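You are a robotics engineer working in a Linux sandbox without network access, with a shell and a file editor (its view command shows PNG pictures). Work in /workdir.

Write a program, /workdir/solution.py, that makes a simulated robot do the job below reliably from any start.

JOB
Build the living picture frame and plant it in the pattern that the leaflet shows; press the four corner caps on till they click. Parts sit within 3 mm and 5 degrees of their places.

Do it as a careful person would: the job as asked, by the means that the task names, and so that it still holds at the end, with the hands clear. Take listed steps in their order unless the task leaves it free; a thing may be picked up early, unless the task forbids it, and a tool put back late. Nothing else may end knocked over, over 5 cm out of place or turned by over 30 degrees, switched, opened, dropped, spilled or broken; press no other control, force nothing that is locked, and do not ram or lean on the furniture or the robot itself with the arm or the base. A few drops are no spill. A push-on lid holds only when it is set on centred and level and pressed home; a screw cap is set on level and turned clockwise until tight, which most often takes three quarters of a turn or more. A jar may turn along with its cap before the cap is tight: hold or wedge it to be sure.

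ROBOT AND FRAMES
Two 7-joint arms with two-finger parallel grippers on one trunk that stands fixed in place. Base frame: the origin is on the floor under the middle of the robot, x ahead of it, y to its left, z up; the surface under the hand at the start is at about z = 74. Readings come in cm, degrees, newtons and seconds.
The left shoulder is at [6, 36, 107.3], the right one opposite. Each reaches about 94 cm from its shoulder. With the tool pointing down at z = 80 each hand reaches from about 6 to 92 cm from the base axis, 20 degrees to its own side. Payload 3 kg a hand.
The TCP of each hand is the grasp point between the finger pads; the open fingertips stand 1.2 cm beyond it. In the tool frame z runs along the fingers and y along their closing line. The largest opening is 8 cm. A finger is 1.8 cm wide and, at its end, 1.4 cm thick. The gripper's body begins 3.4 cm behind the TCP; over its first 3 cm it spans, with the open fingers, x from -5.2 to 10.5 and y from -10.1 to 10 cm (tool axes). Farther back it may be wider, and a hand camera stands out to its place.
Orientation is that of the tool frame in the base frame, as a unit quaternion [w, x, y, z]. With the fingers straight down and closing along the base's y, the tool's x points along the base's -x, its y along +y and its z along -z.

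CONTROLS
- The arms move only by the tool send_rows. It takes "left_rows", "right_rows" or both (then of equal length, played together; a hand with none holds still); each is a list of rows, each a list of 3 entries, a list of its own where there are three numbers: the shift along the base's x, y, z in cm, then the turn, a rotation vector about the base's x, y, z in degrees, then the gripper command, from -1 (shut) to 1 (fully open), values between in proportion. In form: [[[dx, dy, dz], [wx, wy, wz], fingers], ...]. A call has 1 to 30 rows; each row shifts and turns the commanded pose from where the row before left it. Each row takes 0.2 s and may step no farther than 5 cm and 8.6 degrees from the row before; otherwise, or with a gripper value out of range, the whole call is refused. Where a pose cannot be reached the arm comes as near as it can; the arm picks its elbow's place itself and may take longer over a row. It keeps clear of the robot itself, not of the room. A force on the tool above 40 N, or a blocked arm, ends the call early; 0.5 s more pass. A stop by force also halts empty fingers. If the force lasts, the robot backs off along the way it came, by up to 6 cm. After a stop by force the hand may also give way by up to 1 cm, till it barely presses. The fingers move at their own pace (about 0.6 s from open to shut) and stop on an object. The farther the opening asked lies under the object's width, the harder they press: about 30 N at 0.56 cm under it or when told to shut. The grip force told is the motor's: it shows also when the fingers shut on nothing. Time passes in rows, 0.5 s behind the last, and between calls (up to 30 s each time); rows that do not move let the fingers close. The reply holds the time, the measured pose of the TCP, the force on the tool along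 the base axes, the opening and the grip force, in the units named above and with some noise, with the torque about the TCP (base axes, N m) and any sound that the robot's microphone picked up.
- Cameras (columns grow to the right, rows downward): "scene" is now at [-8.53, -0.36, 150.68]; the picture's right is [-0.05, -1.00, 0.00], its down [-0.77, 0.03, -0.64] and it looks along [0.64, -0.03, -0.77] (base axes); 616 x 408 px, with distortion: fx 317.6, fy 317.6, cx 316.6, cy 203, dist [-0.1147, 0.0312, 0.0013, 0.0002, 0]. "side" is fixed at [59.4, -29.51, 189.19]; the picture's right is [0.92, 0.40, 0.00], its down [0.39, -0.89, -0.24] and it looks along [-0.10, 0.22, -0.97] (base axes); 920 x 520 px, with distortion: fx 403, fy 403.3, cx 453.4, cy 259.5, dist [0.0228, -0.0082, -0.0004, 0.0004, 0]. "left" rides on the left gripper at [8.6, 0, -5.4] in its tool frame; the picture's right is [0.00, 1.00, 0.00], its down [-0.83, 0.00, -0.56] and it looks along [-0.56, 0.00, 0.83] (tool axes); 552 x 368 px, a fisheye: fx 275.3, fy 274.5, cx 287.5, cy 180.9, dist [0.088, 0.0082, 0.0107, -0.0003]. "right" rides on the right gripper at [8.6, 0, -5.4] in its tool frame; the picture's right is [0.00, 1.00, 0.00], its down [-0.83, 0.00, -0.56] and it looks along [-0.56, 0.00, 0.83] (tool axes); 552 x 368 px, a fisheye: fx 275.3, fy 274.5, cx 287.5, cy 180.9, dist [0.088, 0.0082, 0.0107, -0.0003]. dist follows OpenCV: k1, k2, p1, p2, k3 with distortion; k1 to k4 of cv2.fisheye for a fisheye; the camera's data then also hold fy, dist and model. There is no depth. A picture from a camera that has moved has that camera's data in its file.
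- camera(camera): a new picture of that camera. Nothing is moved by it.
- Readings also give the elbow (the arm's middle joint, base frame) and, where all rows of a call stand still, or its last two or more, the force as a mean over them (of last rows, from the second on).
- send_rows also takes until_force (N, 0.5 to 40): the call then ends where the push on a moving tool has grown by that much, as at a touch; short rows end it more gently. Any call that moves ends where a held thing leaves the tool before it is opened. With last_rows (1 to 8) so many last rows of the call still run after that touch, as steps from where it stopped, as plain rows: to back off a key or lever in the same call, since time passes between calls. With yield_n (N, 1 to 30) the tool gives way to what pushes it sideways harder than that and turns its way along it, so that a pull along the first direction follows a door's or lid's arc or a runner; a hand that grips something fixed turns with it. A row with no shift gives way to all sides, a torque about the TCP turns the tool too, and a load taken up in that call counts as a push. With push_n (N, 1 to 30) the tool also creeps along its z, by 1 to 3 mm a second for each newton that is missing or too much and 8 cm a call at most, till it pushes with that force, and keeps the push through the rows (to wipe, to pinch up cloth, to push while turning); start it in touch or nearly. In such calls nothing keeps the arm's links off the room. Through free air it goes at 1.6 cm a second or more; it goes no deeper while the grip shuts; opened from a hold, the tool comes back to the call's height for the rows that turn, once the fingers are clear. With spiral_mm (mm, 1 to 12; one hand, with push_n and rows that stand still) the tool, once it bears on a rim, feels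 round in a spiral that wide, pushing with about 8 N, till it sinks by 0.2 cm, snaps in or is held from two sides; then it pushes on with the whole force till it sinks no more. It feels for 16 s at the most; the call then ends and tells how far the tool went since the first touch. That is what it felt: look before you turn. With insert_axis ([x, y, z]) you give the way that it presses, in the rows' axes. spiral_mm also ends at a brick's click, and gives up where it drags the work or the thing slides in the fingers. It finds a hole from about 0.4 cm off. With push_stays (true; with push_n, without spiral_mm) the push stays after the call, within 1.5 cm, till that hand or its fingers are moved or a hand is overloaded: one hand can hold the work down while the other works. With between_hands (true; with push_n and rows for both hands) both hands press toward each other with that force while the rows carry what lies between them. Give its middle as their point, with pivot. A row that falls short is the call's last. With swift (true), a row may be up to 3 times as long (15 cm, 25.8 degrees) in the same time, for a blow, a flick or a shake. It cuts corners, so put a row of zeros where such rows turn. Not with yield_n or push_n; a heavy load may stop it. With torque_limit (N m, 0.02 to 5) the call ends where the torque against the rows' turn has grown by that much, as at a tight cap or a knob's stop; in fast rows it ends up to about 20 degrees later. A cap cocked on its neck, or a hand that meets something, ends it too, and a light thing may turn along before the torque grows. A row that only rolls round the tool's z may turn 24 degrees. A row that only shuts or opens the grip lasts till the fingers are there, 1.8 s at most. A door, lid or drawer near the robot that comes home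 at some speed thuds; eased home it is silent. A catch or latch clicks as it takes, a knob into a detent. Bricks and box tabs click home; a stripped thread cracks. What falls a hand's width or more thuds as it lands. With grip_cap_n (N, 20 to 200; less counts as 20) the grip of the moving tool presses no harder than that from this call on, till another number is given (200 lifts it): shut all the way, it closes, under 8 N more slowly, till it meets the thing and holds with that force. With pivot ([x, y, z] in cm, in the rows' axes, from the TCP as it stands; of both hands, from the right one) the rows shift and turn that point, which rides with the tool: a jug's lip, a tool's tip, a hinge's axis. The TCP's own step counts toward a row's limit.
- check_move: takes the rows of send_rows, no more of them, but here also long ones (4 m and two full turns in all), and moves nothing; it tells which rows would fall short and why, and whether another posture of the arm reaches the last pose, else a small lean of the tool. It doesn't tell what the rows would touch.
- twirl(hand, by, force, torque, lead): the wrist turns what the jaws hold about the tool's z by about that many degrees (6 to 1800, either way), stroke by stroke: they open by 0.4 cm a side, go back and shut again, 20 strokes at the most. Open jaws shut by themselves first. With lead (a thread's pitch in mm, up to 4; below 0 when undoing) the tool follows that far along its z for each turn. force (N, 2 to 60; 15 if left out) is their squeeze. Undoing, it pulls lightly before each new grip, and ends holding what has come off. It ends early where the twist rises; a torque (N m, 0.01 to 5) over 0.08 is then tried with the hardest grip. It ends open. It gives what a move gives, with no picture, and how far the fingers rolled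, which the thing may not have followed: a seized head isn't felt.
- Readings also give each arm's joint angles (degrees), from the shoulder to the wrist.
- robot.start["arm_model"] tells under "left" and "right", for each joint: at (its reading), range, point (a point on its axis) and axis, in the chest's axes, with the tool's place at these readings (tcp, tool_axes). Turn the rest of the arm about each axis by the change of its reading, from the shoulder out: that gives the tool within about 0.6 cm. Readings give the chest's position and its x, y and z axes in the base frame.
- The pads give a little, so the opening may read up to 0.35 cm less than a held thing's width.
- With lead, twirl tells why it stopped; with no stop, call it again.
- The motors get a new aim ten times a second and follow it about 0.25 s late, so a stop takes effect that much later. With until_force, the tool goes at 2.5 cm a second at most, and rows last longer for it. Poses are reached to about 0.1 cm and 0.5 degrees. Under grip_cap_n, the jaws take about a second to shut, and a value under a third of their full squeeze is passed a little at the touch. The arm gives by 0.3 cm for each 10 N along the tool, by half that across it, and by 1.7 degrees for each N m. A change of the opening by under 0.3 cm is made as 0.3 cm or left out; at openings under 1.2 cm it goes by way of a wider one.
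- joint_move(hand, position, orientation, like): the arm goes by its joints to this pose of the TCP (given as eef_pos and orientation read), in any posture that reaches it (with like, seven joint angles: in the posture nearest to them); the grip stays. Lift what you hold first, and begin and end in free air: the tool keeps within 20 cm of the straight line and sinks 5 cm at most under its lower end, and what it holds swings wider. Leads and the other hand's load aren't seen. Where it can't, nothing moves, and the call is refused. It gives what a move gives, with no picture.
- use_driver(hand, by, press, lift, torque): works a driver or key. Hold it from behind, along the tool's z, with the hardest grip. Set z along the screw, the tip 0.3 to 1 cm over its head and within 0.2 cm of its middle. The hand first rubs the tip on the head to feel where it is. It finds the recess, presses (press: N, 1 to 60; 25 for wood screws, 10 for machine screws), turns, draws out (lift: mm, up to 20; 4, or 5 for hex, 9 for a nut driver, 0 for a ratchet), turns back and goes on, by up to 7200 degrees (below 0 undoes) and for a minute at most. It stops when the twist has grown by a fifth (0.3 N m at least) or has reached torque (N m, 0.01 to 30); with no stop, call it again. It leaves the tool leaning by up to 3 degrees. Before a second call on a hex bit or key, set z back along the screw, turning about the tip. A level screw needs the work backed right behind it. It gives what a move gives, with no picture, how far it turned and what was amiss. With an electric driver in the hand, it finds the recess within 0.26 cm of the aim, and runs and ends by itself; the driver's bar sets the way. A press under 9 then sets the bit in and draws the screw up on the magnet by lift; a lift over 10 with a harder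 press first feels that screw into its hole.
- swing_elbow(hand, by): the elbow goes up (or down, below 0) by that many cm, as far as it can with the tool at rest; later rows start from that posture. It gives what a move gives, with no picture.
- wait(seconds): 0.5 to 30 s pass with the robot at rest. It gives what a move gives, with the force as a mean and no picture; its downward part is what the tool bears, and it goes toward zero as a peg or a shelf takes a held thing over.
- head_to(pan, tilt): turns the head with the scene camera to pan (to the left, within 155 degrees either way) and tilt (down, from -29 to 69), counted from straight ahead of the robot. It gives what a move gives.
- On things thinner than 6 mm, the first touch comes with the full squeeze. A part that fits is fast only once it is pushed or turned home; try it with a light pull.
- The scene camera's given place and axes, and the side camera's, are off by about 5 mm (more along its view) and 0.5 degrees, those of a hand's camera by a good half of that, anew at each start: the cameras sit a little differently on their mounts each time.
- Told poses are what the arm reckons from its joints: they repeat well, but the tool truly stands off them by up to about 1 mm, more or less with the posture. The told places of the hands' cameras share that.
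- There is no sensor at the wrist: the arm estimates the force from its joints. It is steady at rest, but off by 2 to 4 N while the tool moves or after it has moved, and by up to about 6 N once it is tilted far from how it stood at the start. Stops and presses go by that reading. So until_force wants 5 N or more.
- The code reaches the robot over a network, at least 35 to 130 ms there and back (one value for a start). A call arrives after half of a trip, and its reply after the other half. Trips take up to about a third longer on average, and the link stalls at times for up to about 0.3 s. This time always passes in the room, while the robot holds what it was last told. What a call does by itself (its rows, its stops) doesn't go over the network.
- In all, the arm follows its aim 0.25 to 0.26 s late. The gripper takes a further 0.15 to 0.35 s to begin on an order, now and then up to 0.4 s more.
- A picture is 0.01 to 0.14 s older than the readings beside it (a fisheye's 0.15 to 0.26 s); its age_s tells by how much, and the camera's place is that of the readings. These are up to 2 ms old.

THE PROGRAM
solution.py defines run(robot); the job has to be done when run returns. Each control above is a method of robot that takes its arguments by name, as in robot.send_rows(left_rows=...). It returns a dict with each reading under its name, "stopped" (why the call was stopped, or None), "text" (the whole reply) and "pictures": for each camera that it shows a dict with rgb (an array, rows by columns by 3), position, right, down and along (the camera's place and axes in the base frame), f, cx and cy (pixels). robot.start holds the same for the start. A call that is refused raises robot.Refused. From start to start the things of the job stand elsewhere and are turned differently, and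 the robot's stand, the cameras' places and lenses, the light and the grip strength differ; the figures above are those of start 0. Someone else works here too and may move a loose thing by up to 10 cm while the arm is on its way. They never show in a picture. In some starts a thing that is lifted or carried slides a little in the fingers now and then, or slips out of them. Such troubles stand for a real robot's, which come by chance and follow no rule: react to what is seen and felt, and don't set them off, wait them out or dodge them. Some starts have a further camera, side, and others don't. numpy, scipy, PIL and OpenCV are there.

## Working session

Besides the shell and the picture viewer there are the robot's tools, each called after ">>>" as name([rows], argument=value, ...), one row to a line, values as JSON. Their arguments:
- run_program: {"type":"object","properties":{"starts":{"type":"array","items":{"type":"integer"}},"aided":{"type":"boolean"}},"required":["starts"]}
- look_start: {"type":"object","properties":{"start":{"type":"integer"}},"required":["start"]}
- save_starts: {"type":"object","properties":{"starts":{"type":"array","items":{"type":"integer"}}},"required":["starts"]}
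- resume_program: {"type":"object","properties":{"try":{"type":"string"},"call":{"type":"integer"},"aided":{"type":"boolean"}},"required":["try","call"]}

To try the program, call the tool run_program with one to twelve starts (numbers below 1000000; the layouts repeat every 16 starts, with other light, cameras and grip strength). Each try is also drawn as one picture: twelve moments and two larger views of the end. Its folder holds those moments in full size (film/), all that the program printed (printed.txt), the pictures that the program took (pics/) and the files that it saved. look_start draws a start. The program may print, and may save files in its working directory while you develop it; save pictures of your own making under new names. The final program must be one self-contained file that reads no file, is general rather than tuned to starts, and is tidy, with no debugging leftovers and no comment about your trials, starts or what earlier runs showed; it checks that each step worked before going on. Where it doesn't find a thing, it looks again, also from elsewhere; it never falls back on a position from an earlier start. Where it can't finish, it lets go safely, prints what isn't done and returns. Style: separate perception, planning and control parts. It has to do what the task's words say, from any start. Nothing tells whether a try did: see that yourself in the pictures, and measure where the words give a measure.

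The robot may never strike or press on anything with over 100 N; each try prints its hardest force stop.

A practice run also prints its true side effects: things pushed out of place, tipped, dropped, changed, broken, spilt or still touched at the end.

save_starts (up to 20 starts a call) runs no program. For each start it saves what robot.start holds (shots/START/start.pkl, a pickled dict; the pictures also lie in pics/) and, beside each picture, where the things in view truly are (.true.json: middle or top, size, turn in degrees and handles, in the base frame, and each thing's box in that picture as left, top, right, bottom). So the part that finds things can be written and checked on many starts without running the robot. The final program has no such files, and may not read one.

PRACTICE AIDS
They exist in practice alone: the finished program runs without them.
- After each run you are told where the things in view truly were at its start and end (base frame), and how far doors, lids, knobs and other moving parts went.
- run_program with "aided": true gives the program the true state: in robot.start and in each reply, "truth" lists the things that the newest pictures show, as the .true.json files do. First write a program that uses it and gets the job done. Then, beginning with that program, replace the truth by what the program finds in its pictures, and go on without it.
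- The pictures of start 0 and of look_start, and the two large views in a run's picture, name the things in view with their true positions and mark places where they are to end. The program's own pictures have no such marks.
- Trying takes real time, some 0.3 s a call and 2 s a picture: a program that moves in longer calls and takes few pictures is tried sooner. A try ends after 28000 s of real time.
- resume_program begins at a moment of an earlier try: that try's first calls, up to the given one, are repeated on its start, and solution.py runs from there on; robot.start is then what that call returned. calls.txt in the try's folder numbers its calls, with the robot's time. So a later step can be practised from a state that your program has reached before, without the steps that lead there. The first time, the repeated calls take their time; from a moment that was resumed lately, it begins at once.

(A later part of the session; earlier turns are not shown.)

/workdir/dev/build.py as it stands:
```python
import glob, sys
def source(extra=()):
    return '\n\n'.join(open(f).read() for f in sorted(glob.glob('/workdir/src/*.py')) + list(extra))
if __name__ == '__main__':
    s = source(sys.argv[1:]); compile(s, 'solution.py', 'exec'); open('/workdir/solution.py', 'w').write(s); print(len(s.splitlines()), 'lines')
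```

```bash
cd /workdir; cat src/10_geometry.py src/20_kit.py
```

```text
"""Builds the living picture frame and plants it in the pattern of the leaflet.

The file has five parts: geometry, the kit's models, perception, planning and
control; the job itself comes last. Lengths are in cm, angles in degrees, and a
pose is a 4 x 4 matrix in the robot's base frame unless it says otherwise.
"""
import itertools
from collections import Counter
from contextlib import suppress
from dataclasses import dataclass, field, replace
from functools import cache, cached_property

import cv2
import numpy as np
from scipy.ndimage import uniform_filter
from scipy.optimize import linear_sum_assignment
from scipy.spatial.transform import Rotation

# ======================================================================
# Geometry
# ======================================================================

X, Y, Z = np.eye(3)


def unit(vectors):
    return vectors / np.maximum(np.linalg.norm(vectors, axis=-1, keepdims=True), 1e-9)


def make_pose(axes=np.eye(3), place=(0.0, 0.0, 0.0)):
    pose = np.zeros(max(np.shape(axes)[:-2], np.shape(place)[:-1], key=len) + (4, 4))
    pose[..., :3, :3], pose[..., :3, 3], pose[..., 3, 3] = axes, place, 1.0
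    return pose


def shift(*place):
    return make_pose(place=np.ravel(place))


def raised(poses, height):
    return shift(0, 0, height) @ poses


def turn(axis, degrees):
    vectors = unit(np.asarray(axis, float)) * np.asarray(degrees, float)[..., None]
    return make_pose(Rotation.from_rotvec(vectors, degrees=True).as_matrix())


def small_motion(steps):
    """The pose for three shifts followed by a rotation vector."""
    steps = np.asarray(steps, float)
    return make_pose(Rotation.from_rotvec(steps[..., 3:], degrees=True).as_matrix(), steps[..., :3])


def rotation_vector(pose):
    return Rotation.from_matrix(pose[..., :3, :3]).as_rotvec(degrees=True)


def inverse(pose):
    return np.linalg.inv(pose)


def carry(pose, points):
    """The points as the pose, or each of several poses, places them."""
    if pose.ndim == 2:
        return points @ pose[:3, :3].T + pose[:3, 3]
    return points @ pose[:, :3, :3].transpose(0, 2, 1) + pose[:, None, :3, 3]


def angle_between(a, b):
    return np.degrees(np.arccos(np.clip(np.sum(unit(a) * unit(b), axis=-1), -1.0, 1.0)))


def corner_angle(a, b, opposite):
    """The angle between the sides a and b of a triangle."""
    return np.degrees(np.arccos(np.clip((a * a + b * b - opposite * opposite) / (2 * a * b), -1.0, 1.0)))


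def swing(source, target):
    """The least turn that takes one direction into another."""
    axis = np.cross(source, target)
    return turn(axis if np.linalg.norm(axis) > 1e-6 else X, angle_between(source, target))


def turned_in_place(pose, rotation):
    return make_pose(rotation[..., :3, :3] @ pose[..., :3, :3], pose[..., :3, 3])


def distance(a, b):
    return float(np.linalg.norm(a[:3, 3] - b[:3, 3]))


def small_size(motion):
    """One measure for a small motion, in which 10 degrees count as much as 1 cm."""
    return float(np.linalg.norm(motion[:3, 3]) + np.linalg.norm(rotation_vector(motion)) / 10)


class Boxes:
    """A set of oriented boxes, the stand-in for anything solid."""

    def __init__(self, poses=(), halves=()):
        self.poses = np.reshape(np.asarray(poses, float), (-1, 4, 4))
        self.halves = np.reshape(np.asarray(halves, float), (-1, 3))

    @classmethod
    def spanning(cls, *spans):
        """Boxes along the axes, each given as (x0, x1, y0, y1, z0, z1)."""
        spans = np.reshape(spans, (-1, 3, 2))
        return cls([shift(span.mean(1)) for span in spans], np.abs(np.diff(spans)) / 2)

    @classmethod
    def union(cls, sets):
        return sum(sets, cls())

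    def __add__(self, other):
        return Boxes(np.concatenate([self.poses, other.poses]), np.concatenate([self.halves, other.halves]))

    def moved(self, pose):
        return Boxes(pose @ self.poses, self.halves)

    def grown(self, margin):
        return Boxes(self.poses, np.maximum(self.halves + margin, 0.01))

    def near(self, point, radius):
        keep = np.linalg.norm(np.maximum(np.abs(self.local(point[None])[:, 0]) - self.halves, 0), axis=1) < radius
        return Boxes(self.poses[keep], self.halves[keep])

    def local(self, points):
        """The points in every box's own frame: boxes x points x 3."""
        return (points[None] - self.poses[:, None, :3, 3]) @ self.poses[:, :3, :3]

    def corners(self):
        signs = np.array(list(itertools.product((-1, 1), repeat=3)))
        return carry(self.poses, signs * self.halves[:, None])

    def pieces(self, length):
        """The same solid, cut into boxes that are no longer than this."""
        poses, halves = [], []
        for pose, half in zip(self.poses, self.halves):
            counts = np.ceil(2 * half / length).astype(int)
            for index in np.ndindex(*counts):
                poses.append(pose @ shift((2 * np.array(index) + 1 - counts) * half / counts))
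                halves.append(half / counts)
        return Boxes(poses, halves)

    def contain(self, points):
        inside = np.zeros(len(points), bool)
        for pose, half in zip(self.poses, self.halves):
            inside |= (np.abs((points - pose[:3, 3]) @ pose[:3, :3]) < half).all(1)
        return inside

    def hide(self, eye, points):
        """For each point, whether a box lies between it and the eye."""
        start = self.local(eye[None])
        ray = self.local(points) - start
        ray[np.abs(ray) < 1e-9] = 1e-9
        middle, spread = -start / ray, self.halves[:, None] / np.abs(ray)
        enter, leave = (middle - spread).max(2), (middle + spread).min(2)
        return ((enter < leave) & (enter < 1) & (leave > 0)).any(0)

    def clearance(self, others, poses, enough=2.0):
        """The gap to the other boxes for each pose of these (below 0: they overlap)."""
        if len(poses) > 400:
            batches = np.array_split(poses, len(poses) // 400 + 1)
            return np.concatenate([self.clearance(others, batch, enough) for batch in batches])
        result = np.full(len(poses), enough)
        for own, half in zip(self.poses, self.halves):
            placed = poses @ own
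            offsets = others.local(placed[:, :3, 3])
            apart = np.linalg.norm(np.maximum(np.abs(offsets) - others.halves[:, None], 0), axis=2)
            box, row = np.nonzero(apart < np.linalg.norm(half) + enough)
            axes = others.poses[box, :3, :3].transpose(0, 2, 1) @ placed[row, :3, :3]
            np.minimum.at(result, row, separation(others.halves[box], half, axes, offsets[box, row]))
        return result


def separation(half_a, half_b, axes, offset):
    """The widest gap along any separating axis; box b has these axes and this offset in box a's frame."""
    own = np.broadcast_to(np.eye(3), axes.shape)
    theirs = axes.transpose(0, 2, 1)
    crossed = np.cross(own[:, :, None], theirs[:, None]).reshape(-1, 9, 3)
    tests = unit(np.concatenate([own, theirs, crossed], axis=1))
    gaps = np.abs(tests @ offset[:, :, None])[..., 0] - (np.abs(tests) @ half_a[:, :, None])[..., 0]
    gaps -= np.abs(tests @ axes) @ half_b
    return np.where(np.linalg.norm(tests, axis=2) > 0.5, gaps, -np.inf).max(1)
# ======================================================================
# The kit, the workplace and the hand
# ======================================================================

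PIN_X, PIN_Y, PIN_HEIGHT = 6.4, 12.2, 4.95
BOARD_THICKNESS, GROOVE_DEPTH, FRAME_HEIGHT, CELL_PITCH = 1.2, 0.4, 4.0, 5.8
MAT_THICKNESS, WALL_GAP = 0.9, 14.7
CROWN_HEIGHT = 3.1   # of the middle of a plant's leaves, over the middle of its soil
LEAFLET_SIZE, LEAFLET_GAP, LEAFLET_LEAN = (42.0, 29.7), 15.3, 30.0


def outline_edges(rings, spacing):
    """Samples the edges of the solid that these closed rings span.

    Each row holds a point, the edge's direction and the normals of the two faces that meet there.
    """
    rings = np.asarray(rings, float)
    ahead = np.roll(rings, -1, axis=1)
    axis = unit(np.cross(rings[0], ahead[0]).sum(0))
    if axis @ (rings[-1] - rings[0]).mean(0) < 0:
        return outline_edges(rings[::-1], spacing)
    walls = unit(np.cross(ahead[:-1] - rings[:-1] + ahead[1:] - rings[1:], rings[1:] - rings[:-1]))
    lid = np.broadcast_to(axis, walls[:1].shape)
    faces = np.concatenate([-lid, walls, lid])
    edges = [(rings, ahead, faces[:-1], faces[1:]), (rings[:-1], rings[1:], walls, np.roll(walls, 1, axis=1))]
    rows = []
    for group in edges:
        for start, end, first, second in zip(*(part.reshape(-1, 3) for part in group)):
            count = max(1, round(np.linalg.norm(end - start) / spacing))
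            rows += [(start + (end - start) * (i + 0.5) / count, unit(end - start), first, second)
                     for i in range(count)]
    return np.array(rows)


def marking_edges(ring, normal, spacing):
    """Samples a closed line that lies in a face, such as the rim of a hole."""
    rows = []
    for start, end in zip(ring, np.roll(ring, -1, axis=0)):
        count = max(1, round(np.linalg.norm(end - start) / spacing))
        rows += [(start + (end - start) * (i + 0.5) / count, unit(end - start), normal, normal) for i in range(count)]
    return np.array(rows)


def circle(radius, x, y, z, count=16):
    angles = np.arange(count) * 2 * np.pi / count
    return np.stack([x + radius * np.cos(angles), y + radius * np.sin(angles), np.full(count, z)], axis=1)


def rectangle(half_x, half_y, z):
    return np.array([(-half_x, -half_y, z), (half_x, -half_y, z), (half_x, half_y, z), (-half_x, half_y, z)])


def rounded_square(half, radius, z):
    angles = np.radians([quarter * 90 + step * 30 for quarter in range(4) for step in range(4)])
    centres = np.repeat([(1, 1), (-1, 1), (-1, -1), (1, -1)], 4, axis=0) * (half - radius)
    return np.c_[centres + radius * np.c_[np.cos(angles), np.sin(angles)], np.full(16, z)]


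def round_block(radius, bottom, top):
    bar = Boxes.spanning((-radius, radius, -0.55 * radius, 0.55 * radius, bottom, top))
    return Boxes.union(bar.moved(turn(Z, angle)) for angle in (0, 60, 120))


def slat_edges(half_profile, thickness, holes=()):
    """A slat along x, from the half of its side view at positive x, listed from the bottom up."""
    profile = list(half_profile) + [(-x, z) for x, z in reversed(half_profile)]
    rings = [[(x, y, z) for x, z in profile] for y in (-thickness / 2, thickness / 2)]
    rims = [marking_edges(circle(0.39, side * x, 0, z, 12), Z * facing, 1.0)
            for x, z, facing in holes for side in (-1, 1)]
    return np.concatenate([outline_edges(rings, 0.45), *rims])


@dataclass(eq=False)
class Kind:
    """A sort of part. Its frame has x along its length and z up, as it sits in the finished picture."""
    name: str
    materials: tuple
    count: int
    edges: np.ndarray
    body: Boxes
    bites: tuple          # how far the fingertips may reach down it, the best first
    entry: float          # how far over its seat it may first touch something
    symmetry: int = 2
    rounding: float = 0.0
    taper: float = 0.0    # how far it may rock between the pads, because its sides slant
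    crown: Boxes = field(default_factory=Boxes)
    bearing: Boxes = None  # where flat pads get a hold on it, if that is not all of its body

    @cached_property
    def solid(self):
        return self.body + self.crown

    @cached_property
    def half(self):
        return np.abs(self.edges[:, 0]).max((0,))

    @cached_property
    def core(self):
        """Boxes that lie inside the body and may hide its edges."""
        return self.body.grown(-0.13) if self.is_slat else Boxes()

    @property
    def is_slat(self):
        return self.symmetry == 2

    @cached_property
    def rests(self):
        """The ways in which the part may lie: upright, on its side and upside down."""
        return np.array([turn(X, angle) for angle in (0, 90, 180)])

    def depth(self, poses):
        """How far the part's lowest point lies under its middle."""
        return -(poses[..., 2, :3] @ self.edges[::2, 0].T).min(-1)

    @cached_property
    def twins(self):
        """The turns that leave the part looking the same."""
        return np.array([turn(Z, 360 * k / self.symmetry) for k in range(self.symmetry)])


def notch(middle):
    return [(middle + 0.65, 1.9), (middle + 0.45, 1.7), (middle + 0.45, 0.2),
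            (middle - 0.45, 0.2), (middle - 0.45, 1.7), (middle - 0.65, 1.9)]


SIDE_BITES = (2.3, 1.7, 0.95, 0.62)
CAP_PROFILE = ((0.88, -0.76), (0.88, 0.44), (0.65, 0.64), (0.25, 0.76))
PLUG_PROFILE = ((1.85, -1.5), (2.04, -1.32), (2.27, 1.26), (2.18, 1.5))
LONG_SIDE = Kind(
    "long side", ("red",), 2,
    slat_edges([(13.2, -2), (13.2, 0), (11.2, 0), (11.2, 2)], 2.0, [(PIN_Y, 0, 1), (PIN_Y, -2, -1)]),
    Boxes.spanning((-13.2, 13.2, -1, 1, -2, 0), (-11.2, 11.2, -1, 1, -2, 2)), SIDE_BITES, 4.95, rounding=0.1)
SHORT_SIDE = Kind(
    "short side", ("red",), 2,
    slat_edges([(5.4, -2), (5.4, 0), (7.4, 0), (7.4, 2)], 2.0, [(PIN_X, 2, 1), (PIN_X, 0, -1)]),
    Boxes.spanning((-7.4, 7.4, -1, 1, 0, 2), (-5.4, 5.4, -1, 1, -2, 2)), SIDE_BITES, 2.95, rounding=0.1)
LONG_DIVIDER = Kind(
    "long divider", ("pale",), 1,
    slat_edges([(11.05, -1.9), (11.15, -1.8), (11.15, 1.65), (10.9, 1.9), *notch(CELL_PITCH), *notch(0)[:3]], 0.8),
    Boxes.spanning((-11.15, 11.15, -0.4, 0.4, -1.9, 0.2),
                   *[(side * a, side * b, -0.4, 0.4, -1.9, 1.9) for a, b in ((0.45, 5.35), (6.25, 11.15))
                     for side in (-1, 1)]), (2.2, 1.6, 0.65), 4.4)
SHORT_DIVIDER = Kind(
    "short divider", ("pale",), 3,
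    slat_edges([(0.45, 0), (0.45, -1.5), (0.65, -1.7), (5.15, -1.7), (5.3, -1.55), (5.3, 1.45), (5.05, 1.7)], 0.8),
    Boxes.spanning((-5.3, 5.3, -0.4, 0.4, 0, 1.7),
                   *[(side * 0.45, side * 5.3, -0.4, 0.4, -1.7, 1.7) for side in (-1, 1)]), (2.0, 1.5, 0.65), 4.0)
CAP = Kind(
    "cap", ("brass", "gold"), 4,
    np.concatenate([outline_edges([circle(radius, 0, 0, z, 24) for radius, z in CAP_PROFILE], 0.25),
                    marking_edges(circle(0.33, 0, 0, -0.76, 12), -Z, 1.0)]),
    round_block(0.85, -0.74, 0.74), (1.2, 1.4, 0.95), 0.95, symmetry=24,
    bearing=Boxes.spanning((-0.12, 0.12, -0.9, 0.9, -0.76, 0.44), (-0.25, 0.25, -0.25, 0.25, -0.76, 0.76)))
PLUG = Kind(
    "plug", ("soil",), 8,
    np.concatenate([outline_edges([rounded_square(half, 0.6, z) for half, z in PLUG_PROFILE], 0.3),
                    *[marking_edges(carry(side, np.array([(2.27, -1.6, 1.26), (2.27, 1.6, 1.26)])), side[:3, 0], 0.6)
                      for side in turn(Z, (0, 90, 180, 270))]]),
    Boxes.spanning((-2.22, 2.22, -1.85, 1.85, -1.45, 1.5), (-1.85, 1.85, -2.22, 2.22, -1.45, 1.5)),
    (0.9, 2.2), 4.0, symmetry=4, taper=3.5,
    crown=Boxes.spanning((-0.5, 0.5, -0.5, 0.5, 1.5, 2.5)) + round_block(1.85, 2.2, 3.4) + round_block(1.35, 3.0, 4.45))
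KINDS = (LONG_SIDE, SHORT_SIDE, CAP, LONG_DIVIDER, SHORT_DIVIDER, PLUG)

# The board's frame lies in the middle of its top, with x towards the leaflet and y to the left.
PINS = [(x * PIN_X, y * PIN_Y) for x in (1, -1) for y in (1, -1)]
CELLS = [(x * CELL_PITCH, y * CELL_PITCH) for x in (0.5, -0.5) for y in (1.5, 0.5, -0.5, -1.5)]
BOARD = Kind(
    "base board", ("pale",), 1,
    np.concatenate([outline_edges([rectangle(7.4, 13.2, z) for z in (-BOARD_THICKNESS, 0)], 0.5),
                    marking_edges(rectangle(0.45, 11.2, 0), Z, 0.7)]),
    Boxes.spanning((-7.4, 7.4, -13.2, 13.2, -BOARD_THICKNESS, 0)), (), 0.0,
    crown=Boxes.spanning(*[(x - 0.3, x + 0.3, y - 0.3, y + 0.3, 0, PIN_HEIGHT) for x, y in PINS]))

# The hand in the tool's frame.
FINGERTIP = 1.2
CAMERA_MOUNT = make_pose(np.array([(0, 1, 0), (-0.8274, 0, -0.5616), (-0.5616, 0, 0.8274)]).T, (8.6, 0, -5.4))
POINTING_DOWN = turn(Y, 180)
PALM = Boxes.spanning((-2.3, 2.3, -10.2, 10.2, -7.0, -3.4), (-3.2, 3.2, -10.4, 10.4, -11.5, -6.5),
                      (-5.2, -2.0, -1.9, 1.9, -8.1, -4.2))
CAMERA_BODY = Boxes.spanning((7.3, 11.3, -1.7, 1.7, -8.4, -4.6), (3.0, 8.0, -1.0, 1.0, -10.0, -6.3))
WRIST = Boxes.spanning((-6.5, 6.5, -8.5, 8.5, -15.0, -10.5), (-5.5, 5.5, -5.5, 5.5, -29.0, -15.0))


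def fingers(opening):
    inner = opening / 2
    one = Boxes.spanning((-0.9, 0.9, inner, inner + 1.45, -0.8, FINGERTIP),
                         (-1.05, 1.05, inner + 1.0, inner + 2.65, -3.5, -2.3))
    one += Boxes([shift(0, inner + 1.56, -0.72) @ turn(X, 19.4)], [(0.95, 0.5, 1.85)])
    return one + one.moved(turn(Z, 180))


def hand_boxes(opening):
    return fingers(opening) + PALM + CAMERA_BODY + WRIST
```

```bash
cd /workdir; cp -r src dev/src_0120; python3 dev/build.py; python3 dev/lint.py x; awk 'length>120' solution.py | wc -l; grep -n "open(\|pickle\|truth\|trace\|import os\|print(" solution.py; md5sum solution.py
```

```text
2784 lines
unknown attrs set()
unused set()
unused local seat_cap {'slot'}
0
414:    """Where red, or red and green, are burnt out, they may in truth be as bright as the material would have them."""
649:        traces = [Trace(kind, pose, view, blockers) for view in views]
650:        for trace in traces:
651:            finder(trace, reach)
654:            for index, trace in enumerate(traces):
656:                misfit, by_model, by_camera = trace.linearise(pose, pivot, trace.view.pose @ small_motion(state[own]))
657:                weights = trace.weights / (1 + (misfit / tolerance) ** 2) ** 2 / EDGE_NOISE ** 2
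696:    traces = [Trace(kind, pose, view, blockers) for view in views]
697:    found, crosswise = np.concatenate([np.c_[trace.matches(2.0), trace.crosswise] for trace in traces]).T
2743:                print(f"Mishap: {mishap}.")
2770:                print(f"Mishap: {mishap}.")
2779:        print("The frame is built and planted.")
2782:        print(f"Stopped, because {reason}. Not in place: {'; '.join(undone) or 'any of the parts'}.")
c8b51540d603c791f37201e1c5f5300b  solution.py
```

>>> run_program(starts=[200,201,202,203,204,205,206,207], aided=false)

```text
start 200: the program ran to its end; ended at 995 s after 645 calls; force stops 0; side effects: none; picture: runs/053_start200/film.png
truly, at the start (base frame, cm): long frame side middle [60.0, -19.0, 76.9], turned 0.0 degrees; short frame side middle [79.9, -32.3, 76.9], turned -107.0 degrees; long frame side middle [60.0, -24.5, 76.9], turned 0.0 degrees; short frame side middle [66.5, -35.2, 76.9], turned 0.0 degrees; long divider middle [46.5, 0.5, 76.8], turned -90.0 degrees; short divider middle [49.5, -31.0, 76.6], turned 0.0 degrees; short divider middle [49.5, -35.5, 76.6], turned 0.0 degrees; short divider middle [49.5, -40.0, 76.6], turned 0.0 degrees; purple echeveria plug middle [44.8, 45.3, 77.8], turned -52.0 degrees; blue echeveria plug middle [53.7, 42.4, 77.8], turned 34.0 degrees; golden sedum plug middle [72.3, 28.2, 77.9], turned -76.0 degrees; houseleek plug middle [64.3, 22.1, 77.8], turned -157.0 degrees; houseleek plug middle [65.8, 28.9, 77.8], turned -87.0 degrees; golden sedum plug middle [51.5, 31.2, 77.9], turned -90.0 degrees; blue echeveria plug middle [79.4, 32.2, 77.8], turned -153.0 degrees; purple echeveria plug middle [72.6, 41.0, 77.8], turned 156.0 degrees
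truly, at the end (base frame, cm): long frame side middle [55.9, 0.5, 78.1], turned 90.0 degrees; short frame side middle [62.3, -11.7, 78.1], turned 180.0 degrees; long frame side middle [68.7, 0.5, 78.1], turned 90.0 degrees; short frame side middle [62.3, 12.8, 78.1], turned 0.0 degrees; long divider middle [62.3, 0.6, 77.6], turned -90.0 degrees; short divider middle [62.4, 6.3, 77.8], turned 0.0 degrees; short divider middle [62.3, 0.6, 77.8], turned 0.0 degrees; short divider middle [62.4, -5.2, 77.8], turned 0.0 degrees; purple echeveria plug middle [65.3, 9.2, 79.0], turned -90.0 degrees; blue echeveria plug middle [65.3, 3.4, 79.0], turned -90.0 degrees; golden sedum plug middle [59.4, 3.5, 79.1], turned -179.0 degrees; houseleek plug middle [65.2, -8.1, 79.0], turned 180.0 degrees; houseleek plug middle [59.4, 9.3, 79.0], turned -90.0 degrees; golden sedum plug middle [65.3, -2.4, 79.1], turned 180.0 degrees; blue echeveria plug middle [59.5, -2.4, 79.0], turned 90.0 degrees; purple echeveria plug middle [59.4, -8.2, 79.0], turned 89.0 degrees
The frame is built and planted.

start 201: the program ran to its end; ended at 1088 s after 735 calls; force stops 0; side effects: none; picture: runs/053_start201/film.png
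truly, at the start (base frame, cm): long frame side middle [70.0, -19.0, 76.9], turned 0.0 degrees; short frame side middle [76.5, -30.0, 76.9], turned 0.0 degrees; long frame side middle [70.0, -24.5, 76.9], turned 0.0 degrees; short frame side middle [81.6, -45.2, 76.8], turned -120.0 degrees; long divider middle [56.5, 0.5, 76.8], turned -90.0 degrees; short divider middle [59.5, -31.0, 76.6], turned 0.0 degrees; short divider middle [59.5, -35.5, 76.6], turned 0.0 degrees; short divider middle [59.5, -40.0, 76.6], turned 0.0 degrees; purple echeveria plug middle [76.1, 21.4, 77.8], turned -153.0 degrees; blue echeveria plug middle [61.8, 44.2, 77.8], turned -93.0 degrees; golden sedum plug middle [83.3, 32.5, 77.9], turned -89.0 degrees; houseleek plug middle [61.5, 22.4, 77.8], turned -90.0 degrees; houseleek plug middle [53.6, 41.7, 77.8], turned -4.0 degrees; golden sedum plug middle [73.2, 37.8, 77.9], turned -37.0 degrees; blue echeveria plug middle [90.1, 40.5, 77.8], turned -153.0 degrees; purple echeveria plug middle [73.8, 47.7, 77.3], turned 83.0 degrees
truly, at the end (base frame, cm): long frame side middle [65.6, 0.4, 78.1], turned 90.0 degrees; short frame side middle [72.1, 12.7, 78.1], turned 0.0 degrees; long frame side middle [78.5, 0.4, 78.1], turned 90.0 degrees; short frame side middle [72.0, -11.8, 78.1], turned 180.0 degrees; long divider middle [72.1, 0.4, 77.6], turned -90.0 degrees; short divider middle [72.1, 0.4, 77.8], turned 0.0 degrees; short divider middle [72.0, -5.3, 77.8], turned 0.0 degrees; short divider middle [72.1, 6.2, 77.8], turned -1.0 degrees; purple echeveria plug middle [75.0, 9.1, 79.0], turned -90.0 degrees; blue echeveria plug middle [74.9, 3.3, 79.0], turned 179.0 degrees; golden sedum plug middle [75.0, -2.5, 79.1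], turned -180.0 degrees; houseleek plug middle [74.9, -8.2, 79.0], turned -1.0 degrees; houseleek plug middle [69.2, 9.1, 79.0], turned 0.0 degrees; golden sedum plug middle [69.2, 3.3, 79.1], turned -91.0 degrees; blue echeveria plug middle [69.2, -2.4, 79.0], turned 180.0 degrees; purple echeveria plug middle [69.2, -8.2, 79.0], turned 1.0 degrees
Mishap: the cap lies otherwise than planned for.
Mishap: the purple plug at x -2.9, y -8.7 of the board may hang askew and has to be taken anew.
The frame is built and planted.

start 202: the program ran to its end; ended at 981 s after 644 calls; force stops 0; side effects: none; picture: runs/053_start202/film.png
truly, at the start (base frame, cm): long frame side middle [50.0, -29.0, 76.9], turned 0.0 degrees; short frame side middle [56.5, -40.0, 76.9], turned 0.0 degrees; long frame side middle [50.0, -34.5, 76.9], turned 0.0 degrees; short frame side middle [67.9, -45.7, 76.9], turned -96.0 degrees; long divider middle [36.5, -9.5, 76.8], turned -90.0 degrees; short divider middle [39.5, -41.0, 76.6], turned 0.0 degrees; short divider middle [39.5, -45.5, 76.6], turned 0.0 degrees; short divider middle [39.5, -50.0, 76.6], turned 0.0 degrees; purple echeveria plug middle [34.2, 31.8, 77.8], turned 128.0 degrees; blue echeveria plug middle [41.5, 30.0, 77.8], turned -90.0 degrees; golden sedum plug middle [57.0, 19.8, 77.9], turned 85.0 degrees; houseleek plug middle [57.6, 12.2, 77.8], turned -162.0 degrees; houseleek plug middle [69.6, 30.9, 77.8], turned -97.0 degrees; golden sedum plug middle [52.7, 29.0, 77.9], turned -2.0 degrees; blue echeveria plug middle [70.5, 20.3, 77.8], turned 60.0 degrees; purple echeveria plug middle [63.4, 35.0, 77.8], turned -93.0 degrees
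truly, at the end (base frame, cm): long frame side middle [45.7, -9.6, 78.1], turned 90.0 degrees; short frame side middle [52.2, 2.6, 78.1], turned 0.0 degrees; long frame side middle [58.6, -9.7, 78.1], turned 90.0 degrees; short frame side middle [52.1, -21.9, 78.1], turned 180.0 degrees; long divider middle [52.2, -9.7, 77.6], turned -90.0 degrees; short divider middle [52.2, -15.5, 77.8], turned 0.0 degrees; short divider middle [52.2, -3.9, 77.8], turned 0.0 degrees; short divider middle [52.2, -9.7, 77.8], turned 0.0 degrees; purple echeveria plug middle [49.3, -18.4, 79.0], turned -180.0 degrees; blue echeveria plug middle [49.3, -12.6, 79.0], turned 180.0 degrees; golden sedum plug middle [49.3, -6.8, 79.1], turned 0.0 degrees; houseleek plug middle [49.3, -1.0, 79.0], turned -90.0 degrees; houseleek plug middle [55.0, -18.4, 79.0], turned -180.0 degrees; golden sedum plug middle [55.0, -12.6, 79.1], turned -90.0 degrees; blue echeveria plug middle [55.1, -6.8, 79.0], turned 0.0 degrees; purple echeveria plug middle [55.2, -1.0, 79.0], turned -90.0 degrees
The frame is built and planted.

start 203: the program ran to its end; ended at 1061 s after 730 calls; force stops 0; side effects: none; picture: runs/053_start203/film.png
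truly, at the start (base frame, cm): long frame side middle [55.0, -19.0, 76.9], turned 0.0 degrees; short frame side middle [61.5, -30.0, 76.9], turned 0.0 degrees; long frame side middle [55.0, -24.5, 76.9], turned 0.0 degrees; short frame side middle [61.5, -35.2, 76.9], turned 0.0 degrees; long divider middle [41.5, 0.5, 76.8], turned -90.0 degrees; short divider middle [44.5, -31.0, 76.6], turned 0.0 degrees; short divider middle [44.5, -35.5, 76.6], turned 0.0 degrees; short divider middle [44.5, -40.0, 76.6], turned 0.0 degrees; purple echeveria plug middle [62.9, 18.4, 77.8], turned 163.0 degrees; blue echeveria plug middle [48.5, 43.2, 77.8], turned 100.0 degrees; golden sedum plug middle [73.0, 39.0, 77.9], turned 92.0 degrees; houseleek plug middle [46.5, 22.4, 77.8], turned -90.0 degrees; houseleek plug middle [40.2, 39.8, 77.8], turned -9.0 degrees; golden sedum plug middle [64.5, 40.2, 77.9], turned -178.0 degrees; blue echeveria plug middle [55.4, 47.0, 77.4], turned -177.0 degrees; purple echeveria plug middle [71.6, 27.9, 77.8], turned 176.0 degrees
truly, at the end (base frame, cm): long frame side middle [50.8, 0.5, 78.1], turned 90.0 degrees; short frame side middle [57.3, 12.8, 78.1], turned 0.0 degrees; long frame side middle [63.7, 0.5, 78.1], turned 90.0 degrees; short frame side middle [57.2, -11.8, 78.1], turned 0.0 degrees; long divider middle [57.3, 0.5, 77.6], turned -90.0 degrees; short divider middle [57.3, 6.3, 77.8], turned 0.0 degrees; short divider middle [57.3, -5.3, 77.8], turned 0.0 degrees; short divider middle [57.3, 0.5, 77.8], turned 0.0 degrees; purple echeveria plug middle [54.5, -8.1, 79.0], turned -180.0 degrees; blue echeveria plug middle [60.2, 3.3, 79.0], turned 0.0 degrees; golden sedum plug middle [60.2, -2.4, 79.1], turned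 0.0 degrees; houseleek plug middle [60.2, -8.2, 79.0], turned -90.0 degrees; houseleek plug middle [54.5, 9.2, 79.0], turned 0.0 degrees; golden sedum plug middle [54.4, 3.4, 79.1], turned 89.0 degrees; blue echeveria plug middle [54.4, -2.4, 79.0], turned 0.0 degrees; purple echeveria plug middle [60.2, 9.2, 79.0], turned 180.0 degrees
Mishap: the plug slipped out of the fingers.
Mishap: the blue plug at x -2.9, y -2.9 of the board may hang askew and has to be taken anew.
The frame is built and planted.

start 204: the program ran to its end; ended at 1143 s after 774 calls; force stops 0; side effects: none; picture: runs/053_start204/film.png
truly, at the start (base frame, cm): long frame side middle [65.0, -24.0, 76.9], turned 0.0 degrees; short frame side middle [71.5, -35.0, 76.9], turned 0.0 degrees; long frame side middle [65.0, -29.5, 76.9], turned 0.0 degrees; short frame side middle [71.5, -40.2, 76.9], turned 0.0 degrees; long divider middle [51.5, -4.5, 76.8], turned -90.0 degrees; short divider middle [54.5, -36.0, 76.6], turned 0.0 degrees; short divider middle [54.5, -40.5, 76.6], turned 0.0 degrees; short divider middle [54.5, -45.0, 76.6], turned 0.0 degrees; purple echeveria plug middle [69.8, 17.3, 77.8], turned -91.0 degrees; blue echeveria plug middle [53.0, 35.0, 77.8], turned -120.0 degrees; golden sedum plug middle [82.8, 27.6, 77.9], turned 65.0 degrees; houseleek plug middle [56.5, 17.4, 77.8], turned -90.0 degrees; houseleek plug middle [71.9, 37.5, 77.8], turned 98.0 degrees; golden sedum plug middle [77.5, 13.6, 77.9], turned -76.0 degrees; blue echeveria plug middle [66.0, 26.2, 77.8], turned -90.0 degrees; purple echeveria plug middle [74.3, 25.7, 77.8], turned -151.0 degrees
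truly, at the end (base frame, cm): long frame side middle [60.7, -4.5, 78.1], turned 90.0 degrees; short frame side middle [67.1, 7.7, 78.1], turned 0.0 degrees; long frame side middle [73.5, -4.6, 78.1], turned 90.0 degrees; short frame side middle [67.1, -16.8, 78.1], turned 0.0 degrees; long divider middle [67.1, -4.5, 77.6], turned -90.0 degrees; short divider middle [67.2, 1.3, 77.8], turned 0.0 degrees; short divider middle [67.2, -10.3, 77.8], turned 0.0 degrees; short divider middle [67.2, -4.5, 77.8], turned 0.0 degrees; purple echeveria plug middle [64.3, -13.2, 79.0], turned -90.0 degrees; blue echeveria plug middle [64.3, -7.4, 79.0], turned -179.0 degrees; golden sedum plug middle [70.0, -7.4, 79.1], turned 1.0 degrees; houseleek plug middle [64.2, 4.2, 79.0], turned -90.0 degrees; houseleek plug middle [70.0, -13.2, 79.0], turned 0.0 degrees; golden sedum plug middle [64.2, -1.6, 79.1], turned 180.0 degrees; blue echeveria plug middle [70.0, -1.6, 79.0], turned 180.0 degrees; purple echeveria plug middle [70.1, 4.1, 79.0], turned -180.0 degrees
Mishap: the purple plug at x -2.9, y -8.7 of the board does not sit in its place.
The frame is built and planted.

start 205: the program ran to its end; ended at 1141 s after 775 calls; force stops 0; side effects: none; picture: runs/053_start205/film.png
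truly, at the start (base frame, cm): long frame side middle [50.0, -19.0, 76.9], turned 0.0 degrees; short frame side middle [56.5, -30.0, 76.9], turned 0.0 degrees; long frame side middle [50.0, -24.5, 76.9], turned 0.0 degrees; short frame side middle [67.9, -36.0, 76.9], turned 0.0 degrees; long divider middle [36.5, 0.5, 76.8], turned -90.0 degrees; short divider middle [39.5, -31.0, 76.6], turned 0.0 degrees; short divider middle [39.5, -35.5, 76.6], turned 0.0 degrees; short divider middle [39.5, -40.0, 76.6], turned 0.0 degrees; purple echeveria plug middle [51.7, 47.8, 77.3], turned -85.0 degrees; blue echeveria plug middle [34.9, 43.4, 77.8], turned 23.0 degrees; golden sedum plug middle [72.9, 26.9, 77.9], turned -171.0 degrees; houseleek plug middle [41.5, 22.4, 77.8], turned -90.0 degrees; houseleek plug middle [69.4, 35.1, 77.8], turned 122.0 degrees; golden sedum plug middle [44.2, 41.8, 77.9], turned 166.0 degrees; blue echeveria plug middle [64.4, 43.9, 77.8], turned 1.0 degrees; purple echeveria plug middle [53.4, 23.8, 77.8], turned -60.0 degrees
truly, at the end (base frame, cm): long frame side middle [45.5, 0.6, 78.1], turned 90.0 degrees; short frame side middle [51.9, -11.8, 78.1], turned 0.0 degrees; long frame side middle [58.4, 0.4, 78.1], turned 90.0 degrees; short frame side middle [52.0, 12.7, 78.1], turned 0.0 degrees; long divider middle [51.9, 0.5, 77.6], turned -90.0 degrees; short divider middle [52.0, 0.5, 77.8], turned 0.0 degrees; short divider middle [51.9, -5.3, 77.8], turned 0.0 degrees; short divider middle [52.0, 6.3, 77.8], turned 0.0 degrees; purple echeveria plug middle [49.0, -8.2, 79.0], turned 180.0 degrees; blue echeveria plug middle [49.0, -2.4, 79.0], turned -91.0 degrees; golden sedum plug middle [49.0, 3.4, 79.1], turned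 -91.0 degrees; houseleek plug middle [49.1, 9.2, 79.0], turned -1.0 degrees; houseleek plug middle [54.8, -8.3, 79.0], turned 0.0 degrees; golden sedum plug middle [54.8, -2.4, 79.1], turned 89.0 degrees; blue echeveria plug middle [54.9, 3.4, 79.0], turned -90.0 degrees; purple echeveria plug middle [54.9, 9.1, 79.0], turned -90.0 degrees
Mishap: the short divider slipped out of the fingers.
Mishap: the plug slipped out of the fingers.
Mishap: the gold plug at x -2.9, y 2.9 of the board may hang askew and has to be taken anew.
Mishap: the purple plug at x -2.9, y -8.7 of the board may hang askew and has to be taken anew.
The frame is built and planted.

start 206: the program ran to its end; ended at 1366 s after 876 calls; force stops 0; side effects: none; picture: runs/053_start206/film.png
truly, at the start (base frame, cm): long frame side middle [65.0, -19.0, 76.9], turned 0.0 degrees; short frame side middle [65.5, -47.8, 75.0], turned -171.0 degrees; long frame side middle [65.0, -24.5, 76.9], turned 0.0 degrees; short frame side middle [68.2, -34.5, 76.9], turned -90.0 degrees; long divider middle [51.5, 0.5, 76.8], turned -90.0 degrees; short divider middle [54.5, -31.0, 76.6], turned 0.0 degrees; short divider middle [54.5, -35.5, 76.6], turned 0.0 degrees; short divider middle [54.5, -40.0, 76.6], turned 0.0 degrees; purple echeveria plug middle [67.6, 27.5, 77.8], turned 139.0 degrees; blue echeveria plug middle [75.8, 29.7, 77.8], turned -154.0 degrees; golden sedum plug middle [73.9, 19.4, 77.9], turned 120.0 degrees; houseleek plug middle [73.5, 40.5, 77.8], turned 166.0 degrees; houseleek plug middle [85.0, 27.1, 77.8], turned 126.0 degrees; golden sedum plug middle [49.9, 47.0, 77.6], turned -117.0 degrees; blue echeveria plug middle [83.6, 35.3, 77.8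], turned 28.0 degrees; purple echeveria plug middle [80.9, 46.5, 77.6], turned 137.0 degrees
truly, at the end (base frame, cm): long frame side middle [60.6, 0.6, 78.1], turned 90.0 degrees; short frame side middle [67.1, -11.7, 78.1], turned -180.0 degrees; long frame side middle [73.5, 0.6, 78.1], turned 90.0 degrees; short frame side middle [67.0, 12.8, 78.1], turned -180.0 degrees; long divider middle [67.1, 0.6, 77.6], turned -90.0 degrees; short divider middle [67.1, 6.4, 77.8], turned 0.0 degrees; short divider middle [67.1, 0.6, 77.8], turned 0.0 degrees; short divider middle [67.1, -5.2, 77.8], turned 0.0 degrees; purple echeveria plug middle [70.0, 9.3, 79.0], turned -179.0 degrees; blue echeveria plug middle [69.9, 3.5, 79.0], turned 91.0 degrees; golden sedum plug middle [70.0, -2.3, 79.1], turned 91.0 degrees; houseleek plug middle [70.0, -8.1, 79.0], turned 90.0 degrees; houseleek plug middle [64.1, 9.2, 79.0], turned -180.0 degrees; golden sedum plug middle [64.2, 3.5, 79.1], turned -180.0 degrees; blue echeveria plug middle [64.2, -2.3, 79.0], turned -90.0 degrees; purple echeveria plug middle [64.3, -8.1, 79.0], turned 90.0 degrees
Mishap: the short side is no longer where it was.
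Mishap: the gold plug at x -2.9, y 2.9 of the board may hang askew and has to be taken anew.
Mishap: the fingers did not close on the plug.
Mishap: the purple plug at x -2.9, y -8.7 of the board may hang askew and has to be taken anew.
The frame is built and planted.

start 207: the program ran to its end; ended at 1047 s after 704 calls; force stops 0; side effects: none; picture: runs/053_start207/film.png
truly, at the start (base frame, cm): long frame side middle [70.0, -29.0, 76.9], turned 0.0 degrees; short frame side middle [88.7, -40.5, 76.9], turned 8.0 degrees; long frame side middle [70.0, -34.5, 76.9], turned 0.0 degrees; short frame side middle [88.3, -54.1, 76.9], turned -94.0 degrees; long divider middle [56.5, -9.5, 76.8], turned -90.0 degrees; short divider middle [59.5, -41.0, 76.6], turned 0.0 degrees; short divider middle [59.5, -45.5, 76.6], turned 0.0 degrees; short divider middle [59.5, -50.0, 76.6], turned 0.0 degrees; purple echeveria plug middle [87.0, 34.6, 77.8], turned -47.0 degrees; blue echeveria plug middle [53.3, 36.9, 77.5], turned 106.0 degrees; golden sedum plug middle [84.4, 20.8, 77.9], turned 0.0 degrees; houseleek plug middle [61.5, 12.4, 77.8], turned -90.0 degrees; houseleek plug middle [70.5, 34.0, 77.8], turned -136.0 degrees; golden sedum plug middle [81.5, 13.0, 77.9], turned 159.0 degrees; blue echeveria plug middle [72.8, 25.6, 77.8], turned 106.0 degrees; purple echeveria plug middle [83.1, 27.5, 77.8], turned 5.0 degrees
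truly, at the end (base frame, cm): long frame side middle [65.8, -9.8, 78.1], turned 90.0 degrees; short frame side middle [72.1, 2.6, 78.1], turned 0.0 degrees; long frame side middle [78.7, -9.7, 78.1], turned 90.0 degrees; short frame side middle [72.3, -21.9, 78.1], turned 0.0 degrees; long divider middle [72.3, -9.7, 77.6], turned -90.0 degrees; short divider middle [72.3, -9.7, 77.8], turned 0.0 degrees; short divider middle [72.3, -3.9, 77.8], turned 1.0 degrees; short divider middle [72.4, -15.5, 77.8], turned 0.0 degrees; purple echeveria plug middle [69.4, -18.3, 79.0], turned -89.0 degrees; blue echeveria plug middle [69.4, -12.5, 79.0], turned -180.0 degrees; golden sedum plug middle [69.4, -6.8, 79.1], turned -90.0 degrees; houseleek plug middle [75.3, -18.3, 79.0], turned 0.0 degrees; houseleek plug middle [69.3, -0.9, 79.0], turned -90.0 degrees; golden sedum plug middle [75.2, -12.5, 79.1], turned -180.0 degrees; blue echeveria plug middle [75.1, -6.7, 79.0], turned 90.0 degrees; purple echeveria plug middle [75.1, -0.9, 79.0], turned 90.0 degrees
Mishap: the cap is no longer where it was.
Mishap: the blue plug at x -2.9, y -2.9 of the board may hang askew and has to be taken anew.
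The frame is built and planted.
```

```bash
cd /workdir; ls runs/053_start200 runs/053_start200/film; ls runs/053_start200/pics | wc -l; ls runs/053_start200/pics | tail -5; tail -5 runs/053_start200/calls.txt; df -h /workdir | tail -1
```

```text
runs/053_start200:
calls.txt
film
film.png
pics
printed.txt
solution.py

runs/053_start200/film:
00_0s.png
01_39s.png
02_64s.png
03_105s.png
04_189s.png
05_238s.png
06_327s.png
07_403s.png
08_564s.png
09_772s.png
10_856s.png
11_995s.png
218
680_left.png
686_left.json
686_left.png
692_left.json
692_left.png
641 987.1 s send_rows
642 991.4 s send_rows
643 992.8 s send_rows
644 994.0 s send_rows
645 995.3 s send_rows
/dev/vda        252G   13G   70G  15% /
```

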